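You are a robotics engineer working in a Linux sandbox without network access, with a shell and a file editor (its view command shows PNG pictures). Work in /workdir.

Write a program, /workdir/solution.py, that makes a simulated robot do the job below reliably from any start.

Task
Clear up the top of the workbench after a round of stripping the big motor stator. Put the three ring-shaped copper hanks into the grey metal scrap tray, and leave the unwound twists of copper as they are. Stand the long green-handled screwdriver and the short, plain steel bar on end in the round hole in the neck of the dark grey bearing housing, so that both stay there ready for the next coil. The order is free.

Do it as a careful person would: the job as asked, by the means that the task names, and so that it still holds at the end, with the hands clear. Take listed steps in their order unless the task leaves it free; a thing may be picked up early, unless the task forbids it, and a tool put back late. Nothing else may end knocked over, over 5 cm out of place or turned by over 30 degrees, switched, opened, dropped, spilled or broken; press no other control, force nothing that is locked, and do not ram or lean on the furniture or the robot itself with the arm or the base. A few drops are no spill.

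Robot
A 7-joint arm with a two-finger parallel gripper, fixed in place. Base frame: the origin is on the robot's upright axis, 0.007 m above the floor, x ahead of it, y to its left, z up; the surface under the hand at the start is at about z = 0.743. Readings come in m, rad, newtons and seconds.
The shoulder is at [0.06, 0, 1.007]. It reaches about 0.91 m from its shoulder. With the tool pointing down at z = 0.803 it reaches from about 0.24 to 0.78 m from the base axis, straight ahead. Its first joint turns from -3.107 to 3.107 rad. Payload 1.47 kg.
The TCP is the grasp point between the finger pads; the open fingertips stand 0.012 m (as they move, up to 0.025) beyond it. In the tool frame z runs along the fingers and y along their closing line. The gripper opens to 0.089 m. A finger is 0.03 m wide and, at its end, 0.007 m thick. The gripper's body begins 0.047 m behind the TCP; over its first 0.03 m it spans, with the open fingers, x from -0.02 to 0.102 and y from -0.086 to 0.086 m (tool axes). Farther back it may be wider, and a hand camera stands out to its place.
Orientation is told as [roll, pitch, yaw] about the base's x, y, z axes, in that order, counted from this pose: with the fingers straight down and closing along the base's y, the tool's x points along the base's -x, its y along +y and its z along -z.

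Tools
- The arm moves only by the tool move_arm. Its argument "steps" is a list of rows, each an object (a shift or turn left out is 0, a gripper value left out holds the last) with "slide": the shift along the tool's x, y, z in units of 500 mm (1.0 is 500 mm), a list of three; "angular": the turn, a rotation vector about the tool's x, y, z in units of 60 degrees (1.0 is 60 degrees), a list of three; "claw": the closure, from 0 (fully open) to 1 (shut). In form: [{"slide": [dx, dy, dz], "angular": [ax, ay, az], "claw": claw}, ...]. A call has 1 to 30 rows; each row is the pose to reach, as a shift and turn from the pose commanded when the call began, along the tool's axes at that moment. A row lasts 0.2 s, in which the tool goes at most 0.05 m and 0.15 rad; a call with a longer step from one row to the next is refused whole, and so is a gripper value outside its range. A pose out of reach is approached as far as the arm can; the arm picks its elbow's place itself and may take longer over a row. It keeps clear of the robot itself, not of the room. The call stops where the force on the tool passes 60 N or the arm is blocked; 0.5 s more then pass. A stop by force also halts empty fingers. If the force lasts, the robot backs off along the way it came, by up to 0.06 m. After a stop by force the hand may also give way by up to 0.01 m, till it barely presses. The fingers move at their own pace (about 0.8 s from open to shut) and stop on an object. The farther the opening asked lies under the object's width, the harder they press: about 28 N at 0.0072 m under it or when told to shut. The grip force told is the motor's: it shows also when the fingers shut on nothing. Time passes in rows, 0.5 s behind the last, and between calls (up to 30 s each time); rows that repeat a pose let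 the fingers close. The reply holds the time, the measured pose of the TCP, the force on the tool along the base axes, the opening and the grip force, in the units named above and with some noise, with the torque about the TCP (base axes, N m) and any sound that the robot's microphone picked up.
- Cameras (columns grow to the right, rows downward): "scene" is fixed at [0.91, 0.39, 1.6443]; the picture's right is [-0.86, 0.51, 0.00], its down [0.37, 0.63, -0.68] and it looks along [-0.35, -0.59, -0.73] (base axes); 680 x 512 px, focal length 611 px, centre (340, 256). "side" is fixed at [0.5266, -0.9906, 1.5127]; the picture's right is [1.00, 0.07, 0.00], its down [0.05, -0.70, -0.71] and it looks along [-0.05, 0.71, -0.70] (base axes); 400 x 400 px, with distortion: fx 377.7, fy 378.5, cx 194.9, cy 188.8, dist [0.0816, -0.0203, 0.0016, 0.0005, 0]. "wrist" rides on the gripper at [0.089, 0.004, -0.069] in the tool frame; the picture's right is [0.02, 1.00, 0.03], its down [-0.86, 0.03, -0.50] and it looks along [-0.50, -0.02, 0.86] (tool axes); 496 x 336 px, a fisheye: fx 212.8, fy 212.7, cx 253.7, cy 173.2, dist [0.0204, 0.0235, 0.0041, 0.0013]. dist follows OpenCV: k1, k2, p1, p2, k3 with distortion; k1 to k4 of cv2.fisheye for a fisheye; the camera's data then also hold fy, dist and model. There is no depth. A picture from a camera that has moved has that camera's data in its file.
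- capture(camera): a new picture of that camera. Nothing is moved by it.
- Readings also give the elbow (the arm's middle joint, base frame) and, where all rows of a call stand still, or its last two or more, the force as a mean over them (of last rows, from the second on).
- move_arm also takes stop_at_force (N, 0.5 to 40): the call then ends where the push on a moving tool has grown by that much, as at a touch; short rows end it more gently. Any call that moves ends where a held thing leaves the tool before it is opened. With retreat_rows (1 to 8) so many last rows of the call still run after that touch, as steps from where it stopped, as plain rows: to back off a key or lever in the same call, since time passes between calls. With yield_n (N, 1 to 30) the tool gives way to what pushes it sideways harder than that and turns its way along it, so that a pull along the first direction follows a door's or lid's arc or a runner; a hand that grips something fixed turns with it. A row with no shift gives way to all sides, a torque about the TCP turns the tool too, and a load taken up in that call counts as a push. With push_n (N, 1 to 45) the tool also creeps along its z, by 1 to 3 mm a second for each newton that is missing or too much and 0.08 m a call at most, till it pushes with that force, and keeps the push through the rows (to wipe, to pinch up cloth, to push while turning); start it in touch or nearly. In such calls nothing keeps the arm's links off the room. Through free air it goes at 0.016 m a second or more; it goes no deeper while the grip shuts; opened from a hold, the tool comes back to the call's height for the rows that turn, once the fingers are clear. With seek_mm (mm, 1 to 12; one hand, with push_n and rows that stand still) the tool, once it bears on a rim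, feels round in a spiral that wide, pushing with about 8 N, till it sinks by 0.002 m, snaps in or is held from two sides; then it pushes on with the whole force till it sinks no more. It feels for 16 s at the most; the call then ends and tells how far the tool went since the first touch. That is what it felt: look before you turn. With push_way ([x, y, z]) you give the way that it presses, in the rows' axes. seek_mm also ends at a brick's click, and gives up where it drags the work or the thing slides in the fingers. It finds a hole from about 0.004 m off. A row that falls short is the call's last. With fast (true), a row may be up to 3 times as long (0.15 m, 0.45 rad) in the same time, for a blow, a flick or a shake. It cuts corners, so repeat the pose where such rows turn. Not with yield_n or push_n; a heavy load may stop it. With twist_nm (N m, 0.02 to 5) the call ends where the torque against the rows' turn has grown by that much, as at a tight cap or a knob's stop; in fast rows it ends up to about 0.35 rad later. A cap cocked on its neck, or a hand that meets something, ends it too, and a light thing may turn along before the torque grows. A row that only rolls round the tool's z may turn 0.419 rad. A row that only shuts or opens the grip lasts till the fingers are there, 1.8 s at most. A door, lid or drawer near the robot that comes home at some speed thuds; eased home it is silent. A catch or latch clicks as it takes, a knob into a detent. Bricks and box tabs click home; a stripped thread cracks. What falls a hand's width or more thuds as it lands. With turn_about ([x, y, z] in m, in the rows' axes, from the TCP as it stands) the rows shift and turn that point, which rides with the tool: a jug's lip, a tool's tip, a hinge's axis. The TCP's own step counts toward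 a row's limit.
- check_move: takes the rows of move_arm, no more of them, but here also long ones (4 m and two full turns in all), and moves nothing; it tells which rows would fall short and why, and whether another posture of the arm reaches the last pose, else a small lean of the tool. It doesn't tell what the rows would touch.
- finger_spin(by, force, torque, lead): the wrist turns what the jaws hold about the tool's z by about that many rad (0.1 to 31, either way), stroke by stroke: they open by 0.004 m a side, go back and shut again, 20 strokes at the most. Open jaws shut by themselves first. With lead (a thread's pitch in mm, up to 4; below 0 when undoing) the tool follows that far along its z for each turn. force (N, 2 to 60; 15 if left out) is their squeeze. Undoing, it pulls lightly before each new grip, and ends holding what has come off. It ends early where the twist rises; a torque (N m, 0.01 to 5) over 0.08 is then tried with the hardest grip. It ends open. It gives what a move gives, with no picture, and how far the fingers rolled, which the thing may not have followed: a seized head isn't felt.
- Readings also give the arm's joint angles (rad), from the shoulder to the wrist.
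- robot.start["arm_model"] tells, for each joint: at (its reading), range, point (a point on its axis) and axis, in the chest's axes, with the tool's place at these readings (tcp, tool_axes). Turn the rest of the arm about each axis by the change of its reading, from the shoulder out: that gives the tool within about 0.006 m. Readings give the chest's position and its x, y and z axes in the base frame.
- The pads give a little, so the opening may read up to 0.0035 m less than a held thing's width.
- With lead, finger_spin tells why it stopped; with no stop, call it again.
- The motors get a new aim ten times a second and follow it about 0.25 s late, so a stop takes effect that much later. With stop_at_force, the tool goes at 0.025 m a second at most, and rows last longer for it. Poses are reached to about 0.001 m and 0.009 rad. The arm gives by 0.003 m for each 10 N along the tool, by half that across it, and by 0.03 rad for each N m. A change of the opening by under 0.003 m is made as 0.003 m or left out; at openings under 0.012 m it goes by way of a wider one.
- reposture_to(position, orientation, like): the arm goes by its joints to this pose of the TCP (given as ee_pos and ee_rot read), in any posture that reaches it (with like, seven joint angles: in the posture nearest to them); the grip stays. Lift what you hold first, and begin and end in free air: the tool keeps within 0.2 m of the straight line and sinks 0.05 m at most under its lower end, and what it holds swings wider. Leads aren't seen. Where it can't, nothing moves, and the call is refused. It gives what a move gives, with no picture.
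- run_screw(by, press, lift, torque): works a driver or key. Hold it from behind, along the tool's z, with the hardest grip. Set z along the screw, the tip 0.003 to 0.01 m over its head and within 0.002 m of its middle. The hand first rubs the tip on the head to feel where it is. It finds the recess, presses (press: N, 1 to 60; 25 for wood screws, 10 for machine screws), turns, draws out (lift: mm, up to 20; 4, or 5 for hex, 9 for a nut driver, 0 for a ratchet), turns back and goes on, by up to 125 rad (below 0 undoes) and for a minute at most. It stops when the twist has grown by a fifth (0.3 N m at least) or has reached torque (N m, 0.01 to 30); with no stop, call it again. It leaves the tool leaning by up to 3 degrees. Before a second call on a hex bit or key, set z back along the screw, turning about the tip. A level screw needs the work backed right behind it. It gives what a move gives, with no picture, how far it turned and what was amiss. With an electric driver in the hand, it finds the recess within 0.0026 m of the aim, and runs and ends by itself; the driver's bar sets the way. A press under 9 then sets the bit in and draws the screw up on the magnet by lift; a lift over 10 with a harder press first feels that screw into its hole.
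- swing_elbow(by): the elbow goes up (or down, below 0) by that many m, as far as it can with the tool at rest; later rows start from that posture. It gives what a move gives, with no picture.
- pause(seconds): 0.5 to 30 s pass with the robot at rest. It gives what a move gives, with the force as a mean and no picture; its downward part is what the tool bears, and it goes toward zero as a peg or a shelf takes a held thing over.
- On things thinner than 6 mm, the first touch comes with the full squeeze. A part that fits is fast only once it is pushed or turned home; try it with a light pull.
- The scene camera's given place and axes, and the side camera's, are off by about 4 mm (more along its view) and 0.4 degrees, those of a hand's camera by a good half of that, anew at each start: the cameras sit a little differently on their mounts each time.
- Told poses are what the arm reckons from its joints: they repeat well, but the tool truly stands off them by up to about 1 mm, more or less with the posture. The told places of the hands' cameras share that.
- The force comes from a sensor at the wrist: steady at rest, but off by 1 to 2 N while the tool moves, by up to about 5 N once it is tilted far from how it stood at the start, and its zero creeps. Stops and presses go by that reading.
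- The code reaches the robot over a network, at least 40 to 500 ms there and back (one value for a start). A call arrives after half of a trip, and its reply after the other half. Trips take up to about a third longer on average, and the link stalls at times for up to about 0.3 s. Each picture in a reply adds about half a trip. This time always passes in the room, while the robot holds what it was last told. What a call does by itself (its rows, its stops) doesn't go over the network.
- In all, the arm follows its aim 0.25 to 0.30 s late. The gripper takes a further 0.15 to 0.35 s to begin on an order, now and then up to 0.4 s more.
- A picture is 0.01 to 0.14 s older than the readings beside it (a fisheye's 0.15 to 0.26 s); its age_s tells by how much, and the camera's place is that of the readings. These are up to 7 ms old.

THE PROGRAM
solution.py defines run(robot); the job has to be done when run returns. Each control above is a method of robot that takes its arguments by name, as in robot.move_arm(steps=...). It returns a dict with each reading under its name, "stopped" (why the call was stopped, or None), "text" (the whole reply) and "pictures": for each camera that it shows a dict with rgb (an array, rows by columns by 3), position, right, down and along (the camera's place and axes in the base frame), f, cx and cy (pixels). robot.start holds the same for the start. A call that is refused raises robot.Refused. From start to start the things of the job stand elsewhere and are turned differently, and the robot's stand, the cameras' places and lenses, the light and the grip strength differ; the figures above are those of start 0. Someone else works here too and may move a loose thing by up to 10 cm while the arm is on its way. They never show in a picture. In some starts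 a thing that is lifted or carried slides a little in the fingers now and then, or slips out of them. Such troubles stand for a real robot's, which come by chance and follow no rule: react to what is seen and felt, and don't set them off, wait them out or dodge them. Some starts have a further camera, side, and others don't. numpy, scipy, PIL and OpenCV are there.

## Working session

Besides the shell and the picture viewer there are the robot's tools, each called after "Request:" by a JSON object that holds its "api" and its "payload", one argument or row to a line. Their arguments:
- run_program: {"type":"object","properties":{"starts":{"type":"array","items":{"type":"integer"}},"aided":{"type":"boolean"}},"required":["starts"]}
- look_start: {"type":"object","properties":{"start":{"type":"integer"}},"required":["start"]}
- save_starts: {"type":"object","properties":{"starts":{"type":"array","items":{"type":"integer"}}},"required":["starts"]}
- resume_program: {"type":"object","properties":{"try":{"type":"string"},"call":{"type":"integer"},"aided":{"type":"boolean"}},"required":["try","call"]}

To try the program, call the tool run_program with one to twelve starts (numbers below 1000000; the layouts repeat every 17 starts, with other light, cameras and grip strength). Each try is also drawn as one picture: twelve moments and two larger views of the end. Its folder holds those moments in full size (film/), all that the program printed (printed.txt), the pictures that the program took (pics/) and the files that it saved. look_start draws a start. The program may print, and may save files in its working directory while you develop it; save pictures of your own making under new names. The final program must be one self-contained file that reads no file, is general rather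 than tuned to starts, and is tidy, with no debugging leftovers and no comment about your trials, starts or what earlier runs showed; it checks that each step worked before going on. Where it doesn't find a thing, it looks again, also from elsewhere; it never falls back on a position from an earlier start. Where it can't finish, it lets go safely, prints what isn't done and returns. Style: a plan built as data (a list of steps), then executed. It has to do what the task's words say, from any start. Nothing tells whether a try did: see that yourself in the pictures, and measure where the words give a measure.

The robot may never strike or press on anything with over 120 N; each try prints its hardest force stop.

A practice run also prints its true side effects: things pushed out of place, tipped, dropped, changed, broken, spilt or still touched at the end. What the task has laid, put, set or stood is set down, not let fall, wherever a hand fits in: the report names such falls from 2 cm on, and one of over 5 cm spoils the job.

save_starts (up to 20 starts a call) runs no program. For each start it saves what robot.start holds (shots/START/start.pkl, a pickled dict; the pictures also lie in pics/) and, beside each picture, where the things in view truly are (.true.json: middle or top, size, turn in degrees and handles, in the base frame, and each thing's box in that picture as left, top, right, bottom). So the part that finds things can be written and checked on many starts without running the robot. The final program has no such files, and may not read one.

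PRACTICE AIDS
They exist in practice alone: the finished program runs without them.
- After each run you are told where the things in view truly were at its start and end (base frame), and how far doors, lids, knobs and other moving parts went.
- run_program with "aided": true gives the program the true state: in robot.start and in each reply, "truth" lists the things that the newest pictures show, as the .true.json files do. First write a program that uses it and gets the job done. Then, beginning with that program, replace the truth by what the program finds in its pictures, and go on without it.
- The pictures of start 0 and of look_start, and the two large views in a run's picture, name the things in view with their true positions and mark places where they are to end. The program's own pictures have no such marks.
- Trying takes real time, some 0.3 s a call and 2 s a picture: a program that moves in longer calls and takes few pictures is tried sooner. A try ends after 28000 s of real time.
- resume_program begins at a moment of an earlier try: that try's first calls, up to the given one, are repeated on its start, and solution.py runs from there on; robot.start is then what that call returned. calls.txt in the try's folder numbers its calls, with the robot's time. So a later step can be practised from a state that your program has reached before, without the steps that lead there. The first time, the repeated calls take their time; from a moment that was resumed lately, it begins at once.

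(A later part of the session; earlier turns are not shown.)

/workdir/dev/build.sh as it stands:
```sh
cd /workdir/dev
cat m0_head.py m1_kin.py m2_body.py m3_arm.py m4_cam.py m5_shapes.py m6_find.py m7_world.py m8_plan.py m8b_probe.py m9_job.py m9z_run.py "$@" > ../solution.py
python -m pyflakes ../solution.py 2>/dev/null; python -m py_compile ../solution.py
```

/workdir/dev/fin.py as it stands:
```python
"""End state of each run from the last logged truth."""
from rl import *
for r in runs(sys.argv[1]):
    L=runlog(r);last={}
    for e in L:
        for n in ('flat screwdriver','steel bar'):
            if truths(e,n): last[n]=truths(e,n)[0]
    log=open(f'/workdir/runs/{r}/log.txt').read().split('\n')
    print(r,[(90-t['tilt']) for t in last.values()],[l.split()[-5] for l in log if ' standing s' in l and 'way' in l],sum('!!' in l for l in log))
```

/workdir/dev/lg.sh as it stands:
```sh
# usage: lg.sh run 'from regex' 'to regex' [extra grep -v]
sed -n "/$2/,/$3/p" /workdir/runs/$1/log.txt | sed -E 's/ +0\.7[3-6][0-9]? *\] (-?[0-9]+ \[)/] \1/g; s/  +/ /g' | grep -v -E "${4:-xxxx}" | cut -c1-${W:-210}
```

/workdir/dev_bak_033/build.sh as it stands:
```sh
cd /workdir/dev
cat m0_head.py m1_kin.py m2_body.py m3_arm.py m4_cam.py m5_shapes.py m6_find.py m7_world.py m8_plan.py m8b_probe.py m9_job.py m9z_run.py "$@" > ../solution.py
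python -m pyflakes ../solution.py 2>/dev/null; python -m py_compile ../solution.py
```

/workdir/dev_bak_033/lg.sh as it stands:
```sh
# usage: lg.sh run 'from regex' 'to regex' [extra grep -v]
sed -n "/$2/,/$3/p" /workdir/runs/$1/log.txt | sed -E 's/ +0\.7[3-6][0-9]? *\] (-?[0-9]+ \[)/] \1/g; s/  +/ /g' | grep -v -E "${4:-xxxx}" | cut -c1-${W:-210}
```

Request:
{"api": "run_program", "payload": {
  "starts": [249,250,251,252,253,254,255,258],
  "aided": true
}}

```text
start 249: the program ran to its end; ended at 397 s after 184 calls; force stops 0; side effects: none; picture: runs/039_start249/film.png
truly, at the start (base frame, m): tied copper hank middle [0.704, 0.267, 0.754], turned -18.0 degrees; copper scrap tray top [0.704, 0.5, 0.745], turned -93.0 degrees; tied copper hank middle [0.665, 0.129, 0.754], turned -83.0 degrees; tied copper hank middle [0.779, 0.046, 0.754], turned -91.0 degrees; flat screwdriver middle [0.812, -0.082, 0.754], turned 61.0 degrees; steel bar middle [0.828, 0.14, 0.748], turned -15.0 degrees; press lever middle [0.659, -0.318, 0.922], turned to -0.0 degrees (shut 0.0, open 100.0); bearing housing middle [0.685, -0.077, 0.779], turned -78.0 degrees
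truly, at the end (base frame, m): tied copper hank middle [0.653, 0.541, 0.757], turned 24.0 degrees; copper scrap tray top [0.704, 0.5, 0.745], turned -93.0 degrees; tied copper hank middle [0.646, 0.41, 0.757], turned 22.0 degrees; tied copper hank middle [0.765, 0.422, 0.757], turned -124.0 degrees; flat screwdriver middle [0.692, -0.125, 0.894], turned 98.0 degrees; steel bar middle [0.669, -0.075, 0.849], turned -103.0 degrees; bearing housing middle [0.685, -0.077, 0.779], turned -78.0 degrees; pulled copper coil middle [0.875, 0.245, 0.751]; press lever middle [0.659, -0.318, 0.922], turned to -0.0 degrees (shut 0.0, open 100.0); half drawn copper coil middle [0.975, 0.077, 0.778]; rubber sealing ring middle [0.784, -0.239, 0.745], turned -93.0 degrees; bolt and nut middle [0.719, -0.268, 0.751], turned -117.0 degrees; 21 mm shim ring middle [0.854, -0.206, 0.744], turned -87.0 degrees
truly, parts that move: press lever turns from 0 (shut) to 100 (open) degrees: -0 at the start, -0 to -0 on the way, -0 at the end; press ram slides from 0 (shut) to 38 (open) mm: -0 at the start, -0 to -0 on the way, -0 at the end
All done.
t=397 pics=33 cpu=20 top=0.7427

start 250: the program ran to its end; ended at 409 s after 199 calls; force stops 0; side effects: none; picture: runs/039_start250/film.png
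truly, at the start (base frame, m): tied copper hank middle [0.612, -0.331, 0.768], turned -52.0 degrees; copper scrap tray top [0.808, -0.148, 0.758], turned -141.0 degrees; tied copper hank middle [0.471, -0.367, 0.768], turned -146.0 degrees; tied copper hank middle [0.512, -0.491, 0.768], turned -127.0 degrees; flat screwdriver middle [0.439, -0.602, 0.768], turned 17.0 degrees; steel bar middle [0.609, -0.468, 0.761], turned -63.0 degrees; press lever middle [0.153, -0.642, 0.935], turned to -0.0 degrees (shut 0.0, open 100.0); bearing housing middle [0.346, -0.502, 0.792], turned -137.0 degrees; press ram middle [0.067, -0.689, 0.858], slid to -0.0 (shut 0.0, open 0.038); bolt and nut middle [0.195, -0.662, 0.764], turned -147.0 degrees; bolt and nut middle [0.236, -0.692, 0.764], turned -163.0 degrees; rubber sealing ring middle [0.295, -0.684, 0.758], turned -141.0 degrees; bolt and nut middle [0.248, -0.726, 0.782], turned -129.0 degrees; marker pen middle [0.214, -0.75, 0.763], turned 134.0 degrees
truly, at the end (base frame, m): tied copper hank middle [0.819, -0.092, 0.771], turned -18.0 degrees; copper scrap tray top [0.808, -0.148, 0.758], turned -141.0 degrees; tied copper hank middle [0.788, -0.243, 0.771], turned -139.0 degrees; tied copper hank middle [0.702, -0.167, 0.771], turned -110.0 degrees; flat screwdriver middle [0.303, -0.523, 0.907], turned 27.0 degrees; steel bar middle [0.327, -0.479, 0.853], turned -42.0 degrees; bearing housing middle [0.346, -0.502, 0.792], turned -137.0 degrees; pulled copper coil middle [0.719, -0.434, 0.764]; half drawn copper coil middle [0.659, -0.619, 0.791]; press lever middle [0.153, -0.642, 0.935], turned to -0.0 degrees (shut 0.0, open 100.0)
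truly, parts that move: press lever turns from 0 (shut) to 100 (open) degrees: -0 at the start, -0 to -0 on the way, -0 at the end; press ram slides from 0 (shut) to 38 (open) mm: -0 at the start, -0 to -0 on the way, -0 at the end
1 of 3 hanks in the tray: it has left the fingers
All done.
t=409 pics=37 cpu=22 top=0.7560

start 251: the program ran to its end; ended at 361 s after 181 calls; force stops 0; side effects: none; picture: runs/039_start251/film.png
truly, at the start (base frame, m): tied copper hank middle [0.577, -0.277, 0.752], turned -62.0 degrees; copper scrap tray top [0.8, -0.132, 0.744], turned -140.0 degrees; tied copper hank middle [0.465, -0.346, 0.752], turned -147.0 degrees; tied copper hank middle [0.487, -0.464, 0.752], turned -137.0 degrees; flat screwdriver middle [0.414, -0.569, 0.753], turned 14.0 degrees; bearing housing bore top [0.341, -0.46, 0.757], turned -132.0 degrees; steel bar middle [0.588, -0.43, 0.747], turned -62.0 degrees; bearing housing middle [0.341, -0.46, 0.777], turned -132.0 degrees; press lever middle [0.137, -0.617, 0.92], turned to -0.0 degrees (shut 0.0, open 100.0); bolt and nut middle [0.203, -0.63, 0.758], turned 43.0 degrees; rubber sealing ring middle [0.28, -0.655, 0.743], turned -140.0 degrees; 21 mm shim ring middle [0.373, -0.676, 0.743], turned -161.0 degrees; bolt and nut middle [0.221, -0.664, 0.75], turned -161.0 degrees; bolt and nut middle [0.235, -0.698, 0.77], turned -4.0 degrees; half drawn copper coil middle [0.642, -0.58, 0.777]
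truly, at the end (base frame, m): tied copper hank middle [0.794, -0.078, 0.755], turned -16.0 degrees; copper scrap tray top [0.8, -0.132, 0.744], turned -140.0 degrees; tied copper hank middle [0.775, -0.228, 0.755], turned -140.0 degrees; tied copper hank middle [0.7, -0.156, 0.755], turned -109.0 degrees; flat screwdriver middle [0.299, -0.484, 0.893], turned 30.0 degrees; steel bar middle [0.355, -0.467, 0.847], turned -15.0 degrees; bearing housing middle [0.34, -0.461, 0.777], turned -132.0 degrees; half drawn copper coil middle [0.642, -0.58, 0.777]; pulled copper coil middle [0.697, -0.393, 0.75]; press lever middle [0.137, -0.617, 0.92], turned to -0.0 degrees (shut 0.0, open 100.0); 21 mm shim ring middle [0.373, -0.676, 0.743], turned -161.0 degrees; rubber sealing ring middle [0.28, -0.655, 0.743], turned -140.0 degrees; burnt copper coil middle [0.867, -0.533, 1.001]; burnt copper coil middle [0.881, -0.482, 0.964]; burnt copper coil middle [0.845, -0.607, 0.987]; bolt and nut middle [0.203, -0.63, 0.758], turned 43.0 degrees
truly, parts that move: press lever turns from 0 (shut) to 100 (open) degrees: -0 at the start, -0 to -0 on the way, -0 at the end; press ram slides from 0 (shut) to 38 (open) mm: -0 at the start, -0 to -0 on the way, -0 at the end
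All done.
t=361 pics=33 cpu=20 top=0.7417

start 252: the program ran to its end; ended at 412 s after 182 calls; force stops 0; side effects: none; picture: runs/039_start252/film.png
truly, at the start (base frame, m): tied copper hank middle [0.152, 0.596, 0.768], turned 43.0 degrees; copper scrap tray top [-0.02, 0.776, 0.76], turned -41.0 degrees; tied copper hank middle [0.226, 0.482, 0.768], turned -28.0 degrees; tied copper hank middle [0.356, 0.522, 0.768], turned -47.0 degrees; flat screwdriver middle [0.477, 0.468, 0.769], turned 114.0 degrees; steel bar middle [0.309, 0.614, 0.762], turned 37.0 degrees; pulled copper coil middle [0.255, 0.716, 0.766]
truly, at the end (base frame, m): tied copper hank middle [-0.098, 0.782, 0.771], turned -36.0 degrees; copper scrap tray top [-0.02, 0.776, 0.76], turned -41.0 degrees; tied copper hank middle [0.023, 0.689, 0.771], turned 172.0 degrees; tied copper hank middle [0.012, 0.809, 0.771], turned 111.0 degrees; flat screwdriver middle [0.41, 0.336, 0.908], turned 131.0 degrees; steel bar middle [0.387, 0.385, 0.863], turned -131.0 degrees; bearing housing middle [0.379, 0.372, 0.793], turned -32.0 degrees; pulled copper coil middle [0.255, 0.716, 0.766]; half drawn copper coil middle [0.448, 0.692, 0.793]; burnt copper coil middle [0.366, 0.906, 1.016]; burnt copper coil middle [0.314, 0.912, 0.98]; 21 mm shim ring middle [0.564, 0.414, 0.759], turned -35.0 degrees; burnt copper coil middle [0.442, 0.896, 1.003]; motor stator middle [0.409, 0.9, 0.966], turned -11.0 degrees; press lever middle [0.565, 0.199, 0.936], turned to -0.0 degrees (shut 0.0, open 100.0); burnt copper coil middle [0.488, 0.879, 0.954]
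truly, parts that move: press lever turns from 0 (shut) to 100 (open) degrees: -0 at the start, -0 to -0 on the way, -0 at the end; press ram slides from 0 (shut) to 38 (open) mm: -0 at the start, -0 to -0 on the way, -0 at the end
All done.
t=411 pics=34 cpu=19 top=0.7580

start 253: the program ran to its end; ended at 375 s after 190 calls; force stops 0; side effects: none; picture: runs/039_start253/film.png
truly, at the start (base frame, m): tied copper hank middle [0.67, 0.275, 0.752], turned 13.0 degrees; copper scrap tray top [0.71, 0.529, 0.744], turned -94.0 degrees; tied copper hank middle [0.643, 0.125, 0.752], turned -82.0 degrees; tied copper hank middle [0.768, 0.087, 0.752], turned -97.0 degrees; flat screwdriver middle [0.789, -0.055, 0.753], turned 59.0 degrees; steel bar middle [0.81, 0.166, 0.747], turned -16.0 degrees; press lever middle [0.63, -0.287, 0.921], turned to -0.0 degrees (shut 0.0, open 100.0); press ram middle [0.606, -0.383, 0.843], slid to -0.0 (shut 0.0, open 0.038)
truly, at the end (base frame, m): tied copper hank middle [0.643, 0.43, 0.755], turned 52.0 degrees; copper scrap tray top [0.71, 0.529, 0.744], turned -94.0 degrees; tied copper hank middle [0.649, 0.554, 0.755], turned 55.0 degrees; tied copper hank middle [0.755, 0.411, 0.755], turned -158.0 degrees; flat screwdriver middle [0.665, -0.092, 0.893], turned 102.0 degrees; bearing housing bore top [0.655, -0.044, 0.757], turned -77.0 degrees; steel bar middle [0.64, -0.043, 0.848], turned -7.0 degrees; bearing housing middle [0.655, -0.044, 0.778], turned -77.0 degrees; pulled copper coil middle [0.86, 0.271, 0.75]; copper scrap tray middle [0.71, 0.529, 0.771], turned -94.0 degrees
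truly, parts that move: press lever turns from 0 (shut) to 100 (open) degrees: -0 at the start, -0 to -0 on the way, -0 at the end; press ram slides from 0 (shut) to 38 (open) mm: -0 at the start, -0 to -0 on the way, -0 at the end
3 of 3 hanks in the tray: it has left the fingers
All done.
t=375 pics=33 cpu=20 top=0.7426

start 254: the program ran to its end; ended at 437 s after 218 calls; force stops 0; side effects: none; picture: runs/039_start254/film.png
truly, at the start (base frame, m): tied copper hank middle [0.588, -0.149, 0.761], turned -41.0 degrees; copper scrap tray top [0.771, 0.012, 0.753], turned -131.0 degrees; tied copper hank middle [0.469, -0.252, 0.761], turned -125.0 degrees; tied copper hank middle [0.521, -0.356, 0.761], turned -130.0 degrees; flat screwdriver middle [0.461, -0.481, 0.762], turned 25.0 degrees; bearing housing bore top [0.358, -0.398, 0.766], turned -118.0 degrees; steel bar middle [0.606, -0.315, 0.756], turned -53.0 degrees; copper scrap tray middle [0.771, 0.012, 0.779], turned -131.0 degrees
truly, at the end (base frame, m): tied copper hank middle [0.774, 0.088, 0.764], turned -39.0 degrees; copper scrap tray top [0.771, 0.012, 0.753], turned -131.0 degrees; tied copper hank middle [0.776, -0.045, 0.764], turned -71.0 degrees; tied copper hank middle [0.67, -0.003, 0.764], turned 50.0 degrees; flat screwdriver middle [0.314, -0.416, 0.902], turned 22.0 degrees; bearing housing bore top [0.358, -0.398, 0.766], turned -118.0 degrees; steel bar middle [0.372, -0.405, 0.857], turned 143.0 degrees; bearing housing middle [0.358, -0.398, 0.787], turned -118.0 degrees; pulled copper coil middle [0.709, -0.262, 0.759]; half drawn copper coil middle [0.682, -0.455, 0.786]; press lever middle [0.189, -0.569, 0.93], turned to -0.0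 degrees (shut 0.0, open 100.0); 21 mm shim ring middle [0.408, -0.561, 0.752], turned -104.0 degrees
truly, parts that move: press lever turns from 0 (shut) to 100 (open) degrees: -0 at the start, -0 to -0 on the way, -0 at the end; press ram slides from 0 (shut) to 38 (open) mm: -0 at the start, -0 to -0 on the way, -0 at the end
1 of 3 hanks in the tray: the hank isn't where it was
2 of 3 hanks in the tray: it has left the fingers
the steel bar standing in the housing: it has left the fingers
All done.
t=437 pics=40 cpu=22 top=0.7513

start 255: the program ran to its end; ended at 419 s after 182 calls; force stops 0; side effects: none; picture: runs/039_start255/film.png
truly, at the start (base frame, m): tied copper hank middle [0.621, -0.184, 0.755], turned -58.0 degrees; copper scrap tray top [0.831, -0.033, 0.746], turned -132.0 degrees; tied copper hank middle [0.513, -0.286, 0.755], turned -143.0 degrees; tied copper hank middle [0.572, -0.39, 0.755], turned -118.0 degrees; flat screwdriver middle [0.509, -0.519, 0.755], turned 22.0 degrees; bearing housing bore top [0.417, -0.431, 0.758], turned -132.0 degrees; steel bar middle [0.662, -0.358, 0.748], turned -54.0 degrees
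truly, at the end (base frame, m): tied copper hank middle [0.84, 0.039, 0.758], turned -5.0 degrees; copper scrap tray top [0.831, -0.033, 0.746], turned -132.0 degrees; tied copper hank middle [0.738, -0.054, 0.758], turned 49.0 degrees; tied copper hank middle [0.831, -0.11, 0.758], turned -125.0 degrees; flat screwdriver middle [0.381, -0.463, 0.894], turned 40.0 degrees; steel bar middle [0.431, -0.438, 0.849], turned -6.0 degrees; bearing housing middle [0.417, -0.431, 0.779], turned -132.0 degrees; half drawn copper coil middle [0.736, -0.499, 0.779]; pulled copper coil middle [0.765, -0.306, 0.752]; press lever middle [0.242, -0.605, 0.922], turned to -0.0 degrees (shut 0.0, open 100.0); 21 mm shim ring middle [0.491, -0.615, 0.745], turned -161.0 degrees; rubber sealing ring middle [0.388, -0.623, 0.745], turned -132.0 degrees; bolt and nut middle [0.309, -0.609, 0.751], turned -158.0 degrees
truly, parts that move: press lever turns from 0 (shut) to 100 (open) degrees: -0 at the start, -0 to -0 on the way, -0 at the end; press ram slides from 0 (shut) to 38 (open) mm: -0 at the start, -0 to -0 on the way, -0 at the end
1 of 3 hanks in the tray: the hank isn't where it was
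All done.
t=419 pics=33 cpu=20 top=0.7436

start 258: the program ran to its end; ended at 355 s after 178 calls; force stops 0; side effects: none; picture: runs/039_start258/film.png
truly, at the start (base frame, m): tied copper hank middle [0.609, 0.384, 0.755], turned -176.0 degrees; copper scrap tray top [0.598, 0.646, 0.747], turned -86.0 degrees; tied copper hank middle [0.585, 0.251, 0.755], turned -89.0 degrees; tied copper hank middle [0.718, 0.211, 0.755], turned -95.0 degrees; flat screwdriver middle [0.747, 0.071, 0.756], turned 70.0 degrees; bearing housing bore top [0.618, 0.085, 0.76], turned -84.0 degrees; steel bar middle [0.747, 0.3, 0.75], turned -8.0 degrees
truly, at the end (base frame, m): tied copper hank middle [0.535, 0.651, 0.758], turned -116.0 degrees; copper scrap tray top [0.598, 0.646, 0.747], turned -86.0 degrees; tied copper hank middle [0.564, 0.54, 0.758], turned 5.0 degrees; tied copper hank middle [0.667, 0.603, 0.758], turned -72.0 degrees; flat screwdriver middle [0.627, 0.037, 0.896], turned 103.0 degrees; steel bar middle [0.633, 0.091, 0.851], turned 50.0 degrees; bearing housing middle [0.618, 0.085, 0.781], turned -84.0 degrees; press lever middle [0.629, -0.174, 0.924], turned to -0.0 degrees (shut 0.0, open 100.0); 21 mm shim ring middle [0.774, -0.004, 0.746], turned -118.0 degrees; pulled copper coil middle [0.782, 0.41, 0.753]; half drawn copper coil middle [0.9, 0.254, 0.78]; rubber sealing ring middle [0.743, -0.082, 0.747], turned -87.0 degrees; bolt and nut middle [0.679, -0.129, 0.753], turned -113.0 degrees
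truly, parts that move: press lever turns from 0 (shut) to 100 (open) degrees: -0 at the start, -0 to -0 on the way, -0 at the end; press ram slides from 0 (shut) to 38 (open) mm: -0 at the start, -0 to -0 on the way, -0 at the end
All done.
t=355 pics=32 cpu=19 top=0.7449
```

```bash
cd /workdir/dev; python fin.py '039*'
```

```text
039_start249 [21, 0] ['1.00', '0.79', '1.00', '0.76'] 0
039_start250 [19, -7] ['1.00', '0.93', '1.00', '0.48', '0.94'] 1
039_start251 [20, 0] ['0.99', '0.84', '1.00', '0.83'] 0
039_start252 [20, 0] ['1.00', '0.86', '0.83', '0.84'] 0
039_start253 [21, 0] ['1.00', '0.71', '1.00', '0.73'] 1
039_start254 [21, 0] ['0.99', '0.89', '1.00', '0.96'] 2
039_start255 [21, 0] ['1.00', '0.89', '1.00', '0.86'] 0
039_start258 [18, 0] ['1.00', '0.94', '1.00', '0.90'] 0
```

```bash
cd /workdir/dev; for r in 038_start245 039_start250 039_start251; do echo == $r; grep 'standing screwdriver' ../runs/$r/log.txt | head -1;  W=170 sh lg.sh $r 'take ..steel bar' 'END' 'sightings|PICTURE|confirm' | head -10; done; python sl.py | tail -4
```

```text
== 038_start245
 347.9  18.9 standing screwdriver 1.00 way 112 lean 160
 380.3 19.9 take [<steel bar [0.402 0.316] 174 [1.017 1. ] 0.96> .] -> None
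 387.1 20.2 travel [0.285 0.119 0.972] z [-0. -0.993 -0.12 ] q [ 1.066 0.246 -0.002 2.176 -0.582 2.074 -0.374] dq 0.19
 393.8 20.2 sound [0.0520] -> 0.0520 tip [-0.007 0.004 0.052] [-0.1, -0.2, -1.7]
 396.4 20.2 sidle [[-0.025 0.004 0. ]] -> True tip [-0.015 0.002 0.05 ] [1.1, -0.2, -1.4]
 402.2 20.2 sound [] -> 0.0148 tip [-0.014 0.002 0.015] [0.0, 0.0, 0.1]
 403.7 20.2 open_to 0.02 0.02 [0.0, 0.0, -0.1] 
 405.5 20.2 open_to 0.045 0.0448 [0.0, 0.0, -0.4] 
 414.6 20.2 travel [0.212 0.23 1.032] z [ 0.453 -0.647 -0.613] q [ 1.5 -0.211 -0.001 2.214 -0.551 1.875 -2.508] dq 0.26
 415.8 20.3 standing steel bar 0.96 way -97 lean 174
 415.8 20.3 ==== END True
== 039_start250
 328.6  20.2 standing screwdriver 1.00 way 25 lean 158
 353.3 21.0 take [<steel bar [ 0.606 -0.466] 116 [1.018 1. ] 0.97> .] -> None
 359.7 21.0 travel [ 0.362 -0.488 0.975] z [-0.86 -0.496 -0.12 ] q [-0.579 0.796 -0.006 1.356 -1.198 1.879 -0.904] dq 0.25
 366.4 21.0 sound [0.0520] -> 0.0520 tip [ 0.007 -0.004 0.052] [1.6, -0.8, 0.2]
 369.0 21.0 sidle [[ 0.016 -0.02 0. ]] -> True tip [ 0.011 -0.011 0.052] [1.7, -0.6, 0.3]
 374.2 21.1 sound [] -> 0.0209 tip [ 0.011 -0.011 0.021] [2.8, -1.3, 0.5]
 375.7 21.1 open_to 0.02 0.02 [1.5, -0.5, 1.8] 
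 377.2 21.1 open_to 0.045 0.0451 [1.5, -0.7, 1.8] 
 384.6 21.1 travel [ 0.405 -0.427 1.085] z [-0.374 -0.397 -0.838] q [-0.649 0.242 -0.002 1.492 -0.575 1.49 -1.959] dq 0.07
 385.7 21.2 standing steel bar 0.93 way -51 lean 155
 385.7 21.2 ==== END True
== 039_start251
 284.4  18.1 standing screwdriver 0.99 way 28 lean 162
 307.5 18.9 take [<steel bar [ 0.588 -0.428] 118 [1.021 1. ] 0.85> .] -> None
 314.0 18.9 travel [ 0.357 -0.443 0.961] z [-0.702 -0.702 -0.12 ] q [-0.502 0.53 -0.006 1.828 -1.286 1.677 -0.752] dq 0.11
 320.5 18.9 sound [0.0520] -> 0.0520 tip [ 0.008 -0.002 0.052] [0.7, -2.3, -2.5]
 323.5 18.9 sidle [[ 0.02 -0.015 0. ]] -> True tip [ 0.014 -0.009 0.052] [0.6, -1.8, -2.8]
 328.9 18.9 sound [] -> 0.0173 tip [ 0.014 -0.008 0.017] [0.8, -2.4, -1.3]
 330.3 18.9 open_to 0.02 0.0204 [0.9, -2.1, -1.0] 
 332.3 18.9 open_to 0.045 0.0452 [0.8, -2.2, -1.2] 
 341.5 19.1 travel [ 0.246 -0.415 1.063] z [ 0.533 -0.245 -0.81 ] q [-1.342 -0.378 0.002 2.314 0.636 0.894 -2.633] dq 0.17
 342.6 19.1 standing steel bar 0.84 way 170 lean 176
 342.6 19.1 ==== END True
(2, np.float64(0.4), 0.0257, 'carry', '034_start233', 'row 17', '0.0, -0.2, 2.0] ')
(0, np.float64(0.4), 0.029, 'carry', '038_start239', 'row 20', '-0.6, -0.7, 3.6] ')
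(0, np.float64(0.4), 0.0287, 'carry', '038_start248', 'row 17', '1.2, 0.5, 2.5] ')
(1, np.float64(0.2), 0.0278, 'carry', '039_start250', 'row 8', '0.2, -0.1, 3.0] ')
```

```bash
cd /workdir/dev; sh build.sh; cd ..; wc -l solution.py; awk 'length>124' solution.py | wc -l; awk '{print length}' solution.py | sort -n | tail -3; grep -n '#' solution.py; grep -n -E 'open\(|pickle|truth|print' solution.py; python -m pycodestyle --max-line-length=130 solution.py 2>&1 | head; cat dev/m1_kin.py dev/m2_body.py dev/m8b_probe.py; python - <<'E'
import re,ast
s=open('/workdir/solution.py').read()
print('3+ blank', [s[:m.start()].count('\n') for m in re.finditer(r'\n{4,}',s)])
print('1 blank before top-level', [s[:m.start()].count('\n') for m in re.finditer(r'[^\n]\n\n?(# -----)',s)], [s[:m.start()].count('\n') for m in re.finditer(r'\n +[^\n]+\n\n?(def|class|@)',s)])
t=ast.parse(s)
names=[n.name for n in ast.walk(t) if isinstance(n,(ast.FunctionDef,ast.ClassDef))]+[x.id for n in t.body if isinstance(n,ast.Assign) for x in ast.walk(n.targets[0]) if isinstance(x,ast.Name)]+[a.asname or a.name for n in t.body if isinstance(n,(ast.Import,ast.ImportFrom)) for a in n.names]
print('unused',[n for n in set(names) if len(re.findall(r'\b'+n+r'\b',s))<2])
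E
```

```text
1470 solution.py
2
124
125
125
18:# ---------------------------------------------------------------- geometry
44:# ---------------------------------------------------------------- arm
246:# ---------------------------------------------------------------- pictures
298:# ---------------------------------------------------------------- the things
475:# ---------------------------------------------------------------- finding things
625:# ---------------------------------------------------------------- what is known of the bench
696:# ---------------------------------------------------------------- choosing poses and routes
961:# ---------------------------------------------------------------- feeling into the bore
1042:# ---------------------------------------------------------------- the work
1058:    # ---- moving and looking
1162:    # ---- the bench
1221:    # ---- taking and letting go
1292:    # ---- hanks
1356:    # ---- rods
1379:            self.arm.shift(-DUCK * UP, 0.002)  # so that the handle can't rest on the fingers
1407:# ---------------------------------------------------------------- the plan
1455:            print(f"{step.aim}: not seen")
1457:            print(f"{step.aim}: {trouble}")
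1470:    print("Not done: " + "; ".join(missing) if missing else "All done.")
python3.13: No module named pycodestyle

# ---------------------------------------------------------------- arm

TOOL_AT_ZERO = np.diag([-1.0, 1.0, -1.0])
FULL_OPENING = 0.0889


class Kinematics:
    """Forward and inverse kinematics for many postures at once."""

    def __init__(self, start):
        model, chest, axes = start["arm_model"], np.array(start["chest position"]), np.array(start["chest axes"])
        self.axis = unit(np.array(model["axis"]) @ axes)
        self.point = np.array(model["point"]) @ axes + chest
        self.tcp = np.array(model["tcp"]) @ axes + chest
        self.tool = (np.array(model["tool_axes"]) @ axes).T
        self.at = np.array(model["at"])
        self.low, self.high = np.array(model["range"]).T
        self.shoulder = self.point[0]

    def forward(self, q):
        """Tool positions, tool rotations, joint points and joint axes."""
        rot, shift = np.tile(np.eye(3), (len(q), 1, 1)), np.zeros((len(q), 3))
        points, axes = [], []
        for j in range(7):
            points.append(rot @ self.point[j] + shift)
            axes.append(rot @ self.axis[j])
            rot = rot @ turn(np.outer(q[:, j] - self.at[j], self.axis[j]))
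            shift = points[j] - rot @ self.point[j]
        return rot @ self.tcp + shift, rot @ self.tool, np.stack(points, 1), np.stack(axes, 1)

    def solve(self, pos, rot, seed=None):
        """Postures for the poses, elbow up unless seeded, and which of them reach."""
        if seed is None:
            seed = np.tile([0.0, 0.4, 0.0, 1.7, 0.0, 1.2, 0.0], (len(pos), 1))
            seed[:, 0] = bearing(pos - 0.25 * rot[:, :, 2] - self.shoulder)
            local = self.forward(seed)[1].transpose(0, 2, 1) @ rot
            seed[:, 6] = np.arctan2(local[:, 1, 0] - local[:, 0, 1], local[:, 0, 0] + local[:, 1, 1])
        q = np.array(np.broadcast_to(seed, (len(pos), 7)))
        freedom = np.array([1, 1, 0.1, 1, 1, 1, 1])
        for _ in range(20):
            now_pos, now_rot, points, axes = self.forward(q)
            error = np.hstack([pos - now_pos, 0.3 * Rotation.from_matrix(rot @ now_rot.transpose(0, 2, 1)).as_rotvec()])
            jac = np.concatenate([np.cross(axes, now_pos[:, None] - points), 0.3 * axes], axis=2) * freedom[:, None]
            step = (jac @ np.linalg.solve(jac.transpose(0, 2, 1) @ jac + 1e-4 * np.eye(6), error[..., None]))[..., 0]
            q += freedom * step / np.maximum(1, np.abs(step).max(1, keepdims=True) / 0.3)
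            q[:, 6] = wrap(q[:, 6])
            q[:, :6] = np.clip(q[:, :6], self.low[:6], self.high[:6])
        return q, (np.linalg.norm(error, axis=1) < 0.001) & (np.minimum(q - self.low, self.high - q).min(1) > 0.12)


def fingertip(width):
    """How far the fingertips stand beyond the TCP at an opening."""
    return np.sqrt(0.055 ** 2 - (width / 2 - 0.009) ** 2) - 0.030


def hand_spheres(width):
    """Rows of (x, y, z, radius) in the tool frame that enclose the gripper and its camera."""
    half, tip = width / 2, fingertip(width)
    side = [(x, half + r - 0.002, tip - back, r) for x in (-0.01, 0, 0.01)
            for back, r in ((0.005, 0.006), (0.016, 0.008), (0.030, 0.010), (0.045, 0.012))]
    side += [(0, half + 0.018, -0.034, 0.017), (0, 0.036 + 0.78 * half, -0.044, 0.017), (0, 0.045, -0.062, 0.018)]
    side += [(0.004, 0.024, z, 0.033) for z in (-0.075, -0.105, -0.135)] + [(0.089, 0.012, -0.086, 0.024)]
    middle = [(-0.040, 0, -0.102, 0.027), (0.058, 0, -0.112, 0.018)]
    middle += [(0, 0, z, 0.047) for z in (-0.165, -0.205, -0.245, -0.28)]
    return np.vstack([side, np.array(side) * [1, -1, 1, 1], middle])


def link_spheres(points, axes):
    """Spheres round the upper arm and the forearm, whose ends bulge to one side, for many postures."""
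    elbow, wrist = points[:, 3], points[:, 5]
    forearm = np.linspace(wrist - 0.24 * axes[:, 4], wrist, 5)
    centres = [points[:, 1] + 0.2 * axes[:, 2], elbow + 0.04 * axes[:, 3], *forearm,
               *np.linspace(elbow, forearm[0], 3) - 0.05 * axes[:, 3], *forearm[3:] - 0.04 * axes[:, 5]]
    return np.pad(np.stack(centres, 1), ((0, 0), (0, 0), (0, 1)), constant_values=0.052)


def jaw_spheres(width):
    """The room between the fingers, where nothing but the thing to be taken may be."""
    return np.array([(0, y, z, 0.012) for y in np.linspace(-0.3, 0.3, 5) * width for z in (0.012, -0.008, -0.028)])


def placed(spheres, pos, rot):
    """Spheres of a moving frame in the base frame, for one pose or for many."""
    centres = spheres[:, :3] @ np.swapaxes(rot, -1, -2) + pos[..., None, :]
    return np.concatenate([centres, np.broadcast_to(spheres[:, 3:], centres.shape[:-1] + (1,))], axis=-1)



# ---------------------------------------------------------------- feeling into the bore

WALL_TOUCH, FLOOR_TOUCH, FIRM_TOUCH = 1.1, 1.8, 3.0


class Probe:
    """Feels for a seat in the bore with the lower end of a held rod."""

    def __init__(self, arm, tip, bore):
        self.arm, self.tip_in_tool, self.bore = arm, tip, bore
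        self.ahead = unit(arm.rot[:, 2] * [1, 1, 0])
        self.across = np.cross(UP, self.ahead)

    @property
    def tip(self):
        """Where the rod's end should be, from the foot of the bore's axis."""
        return self.arm.pos + self.arm.rot @ self.tip_in_tool - self.bore

    def rise_to(self, height):
        self.arm.shift((height - self.tip[2]) * UP, 0.006)

    def withdraw(self):
        self.rise_to(max(ENTRY_HEIGHT, self.tip[2] + 0.01))

    def sound(self, lowest=-0.03, force=FLOOR_TOUCH):
        """Sink until something is touched and tell at which height."""
        self.arm.shift((lowest - self.tip[2]) * UP, 0.002, force)
        return self.tip[2]

    def sidle(self, place):
        """Go level toward a place and tell whether a wall was met; one near the bore's axis has to be met twice."""
        touched = self.arm.shift((place - self.tip) * [1, 1, 0], 0.001, WALL_TOUCH)
        if touched and np.linalg.norm(self.tip[:2]) < 0.0115:
            return self.arm.shift((place - self.tip) * [1, 1, 0], 0.001, FLOOR_TOUCH)
        return touched

    def find_walls(self):
        """Get the tip into the bore; returns two places opposite each other where it meets the wall and the floor."""
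        for offset in (0, 0.02, -0.02, 0.04, -0.04):
            entry = offset * self.ahead
            self.arm.shift((entry - self.tip) * [1, 1, 0], 0.003, FLOOR_TOUCH)
            height, walls = self.sound() + 0.022, []
            for side in (self.across, -self.across):
                self.rise_to(height)
                if not self.sidle(entry + 0.025 * side):
                    break
                self.arm.shift(-0.002 * side)
                self.sound()
                walls.append(self.tip)
            else:
                return walls
            self.withdraw()
        raise Trouble("the bore wasn't felt")

    def seat_blade(self):
        """Lower the blade through the hole in the bore's floor and lean the shaft against the rim."""
        first, last = self.find_walls()
        ledge = max(first[2], last[2])
        for offset in (0, 0.007, -0.007, 0.014, -0.014):
            self.rise_to(ledge + 0.005)
            self.sidle((first + last) / 2 + offset * self.ahead)
            if self.sound(ledge - 0.025) < ledge - 0.006:
                self.sound(ledge - 0.025, FIRM_TOUCH)
                self.arm.shift(0.001 * UP)
                self.arm.pivot(self.bore + self.tip, np.cross(UP, self.ahead) * LEAN, FLOOR_TOUCH)
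                return
        raise Trouble("the blade didn't find the middle of the bore")

    def seat_bar(self, leaning):
        """Stand the bar on the bore's floor close to the wall, on the side away from what leans there."""
        side = self.across * (-1 if leaning @ self.across > 0 else 1)
        for offset in (0, -0.007, 0.007, -0.018, 0.018):
            entry = (offset - 0.004 * leaning @ self.ahead) * self.ahead + 0.007 * side
            self.arm.shift((entry - self.tip) * [1, 1, 0], 0.003, FLOOR_TOUCH)
            if self.sound(RIM_HEIGHT - 0.02) < RIM_HEIGHT - 0.015 and self.sidle(entry + 0.018 * side):
                self.arm.shift(-0.0005 * side)
                if self.sound(force=FIRM_TOUCH) < LEDGE_HEIGHT + 0.02:
                    return
            self.withdraw()
        raise Trouble("the bar didn't reach the bore's floor")
3+ blank [956]
1 blank before top-level [1039] []
unused ['__getitem__']
```

```bash
cd /workdir/dev; python - <<'E'
s=open('m8_plan.py').read().rstrip('\n')+'\n';open('m8_plan.py','w').write(s)
s=open('m8b_probe.py').read().rstrip('\n')+'\n\n';open('m8b_probe.py','w').write(s)
E
sh build.sh; cp ../solution.py ../solution_v1.bak; tail -5 ../solution.py
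```

```text
        reached[step.aim] = execute(job, step, (Trouble, robot.Refused))
        if job.world.middle is None:
            break
    missing = [step.aim for step in (*GOALS, PLAN[-1]) if not reached.get(step.aim)]
    print("Not done: " + "; ".join(missing) if missing else "All done.")
```

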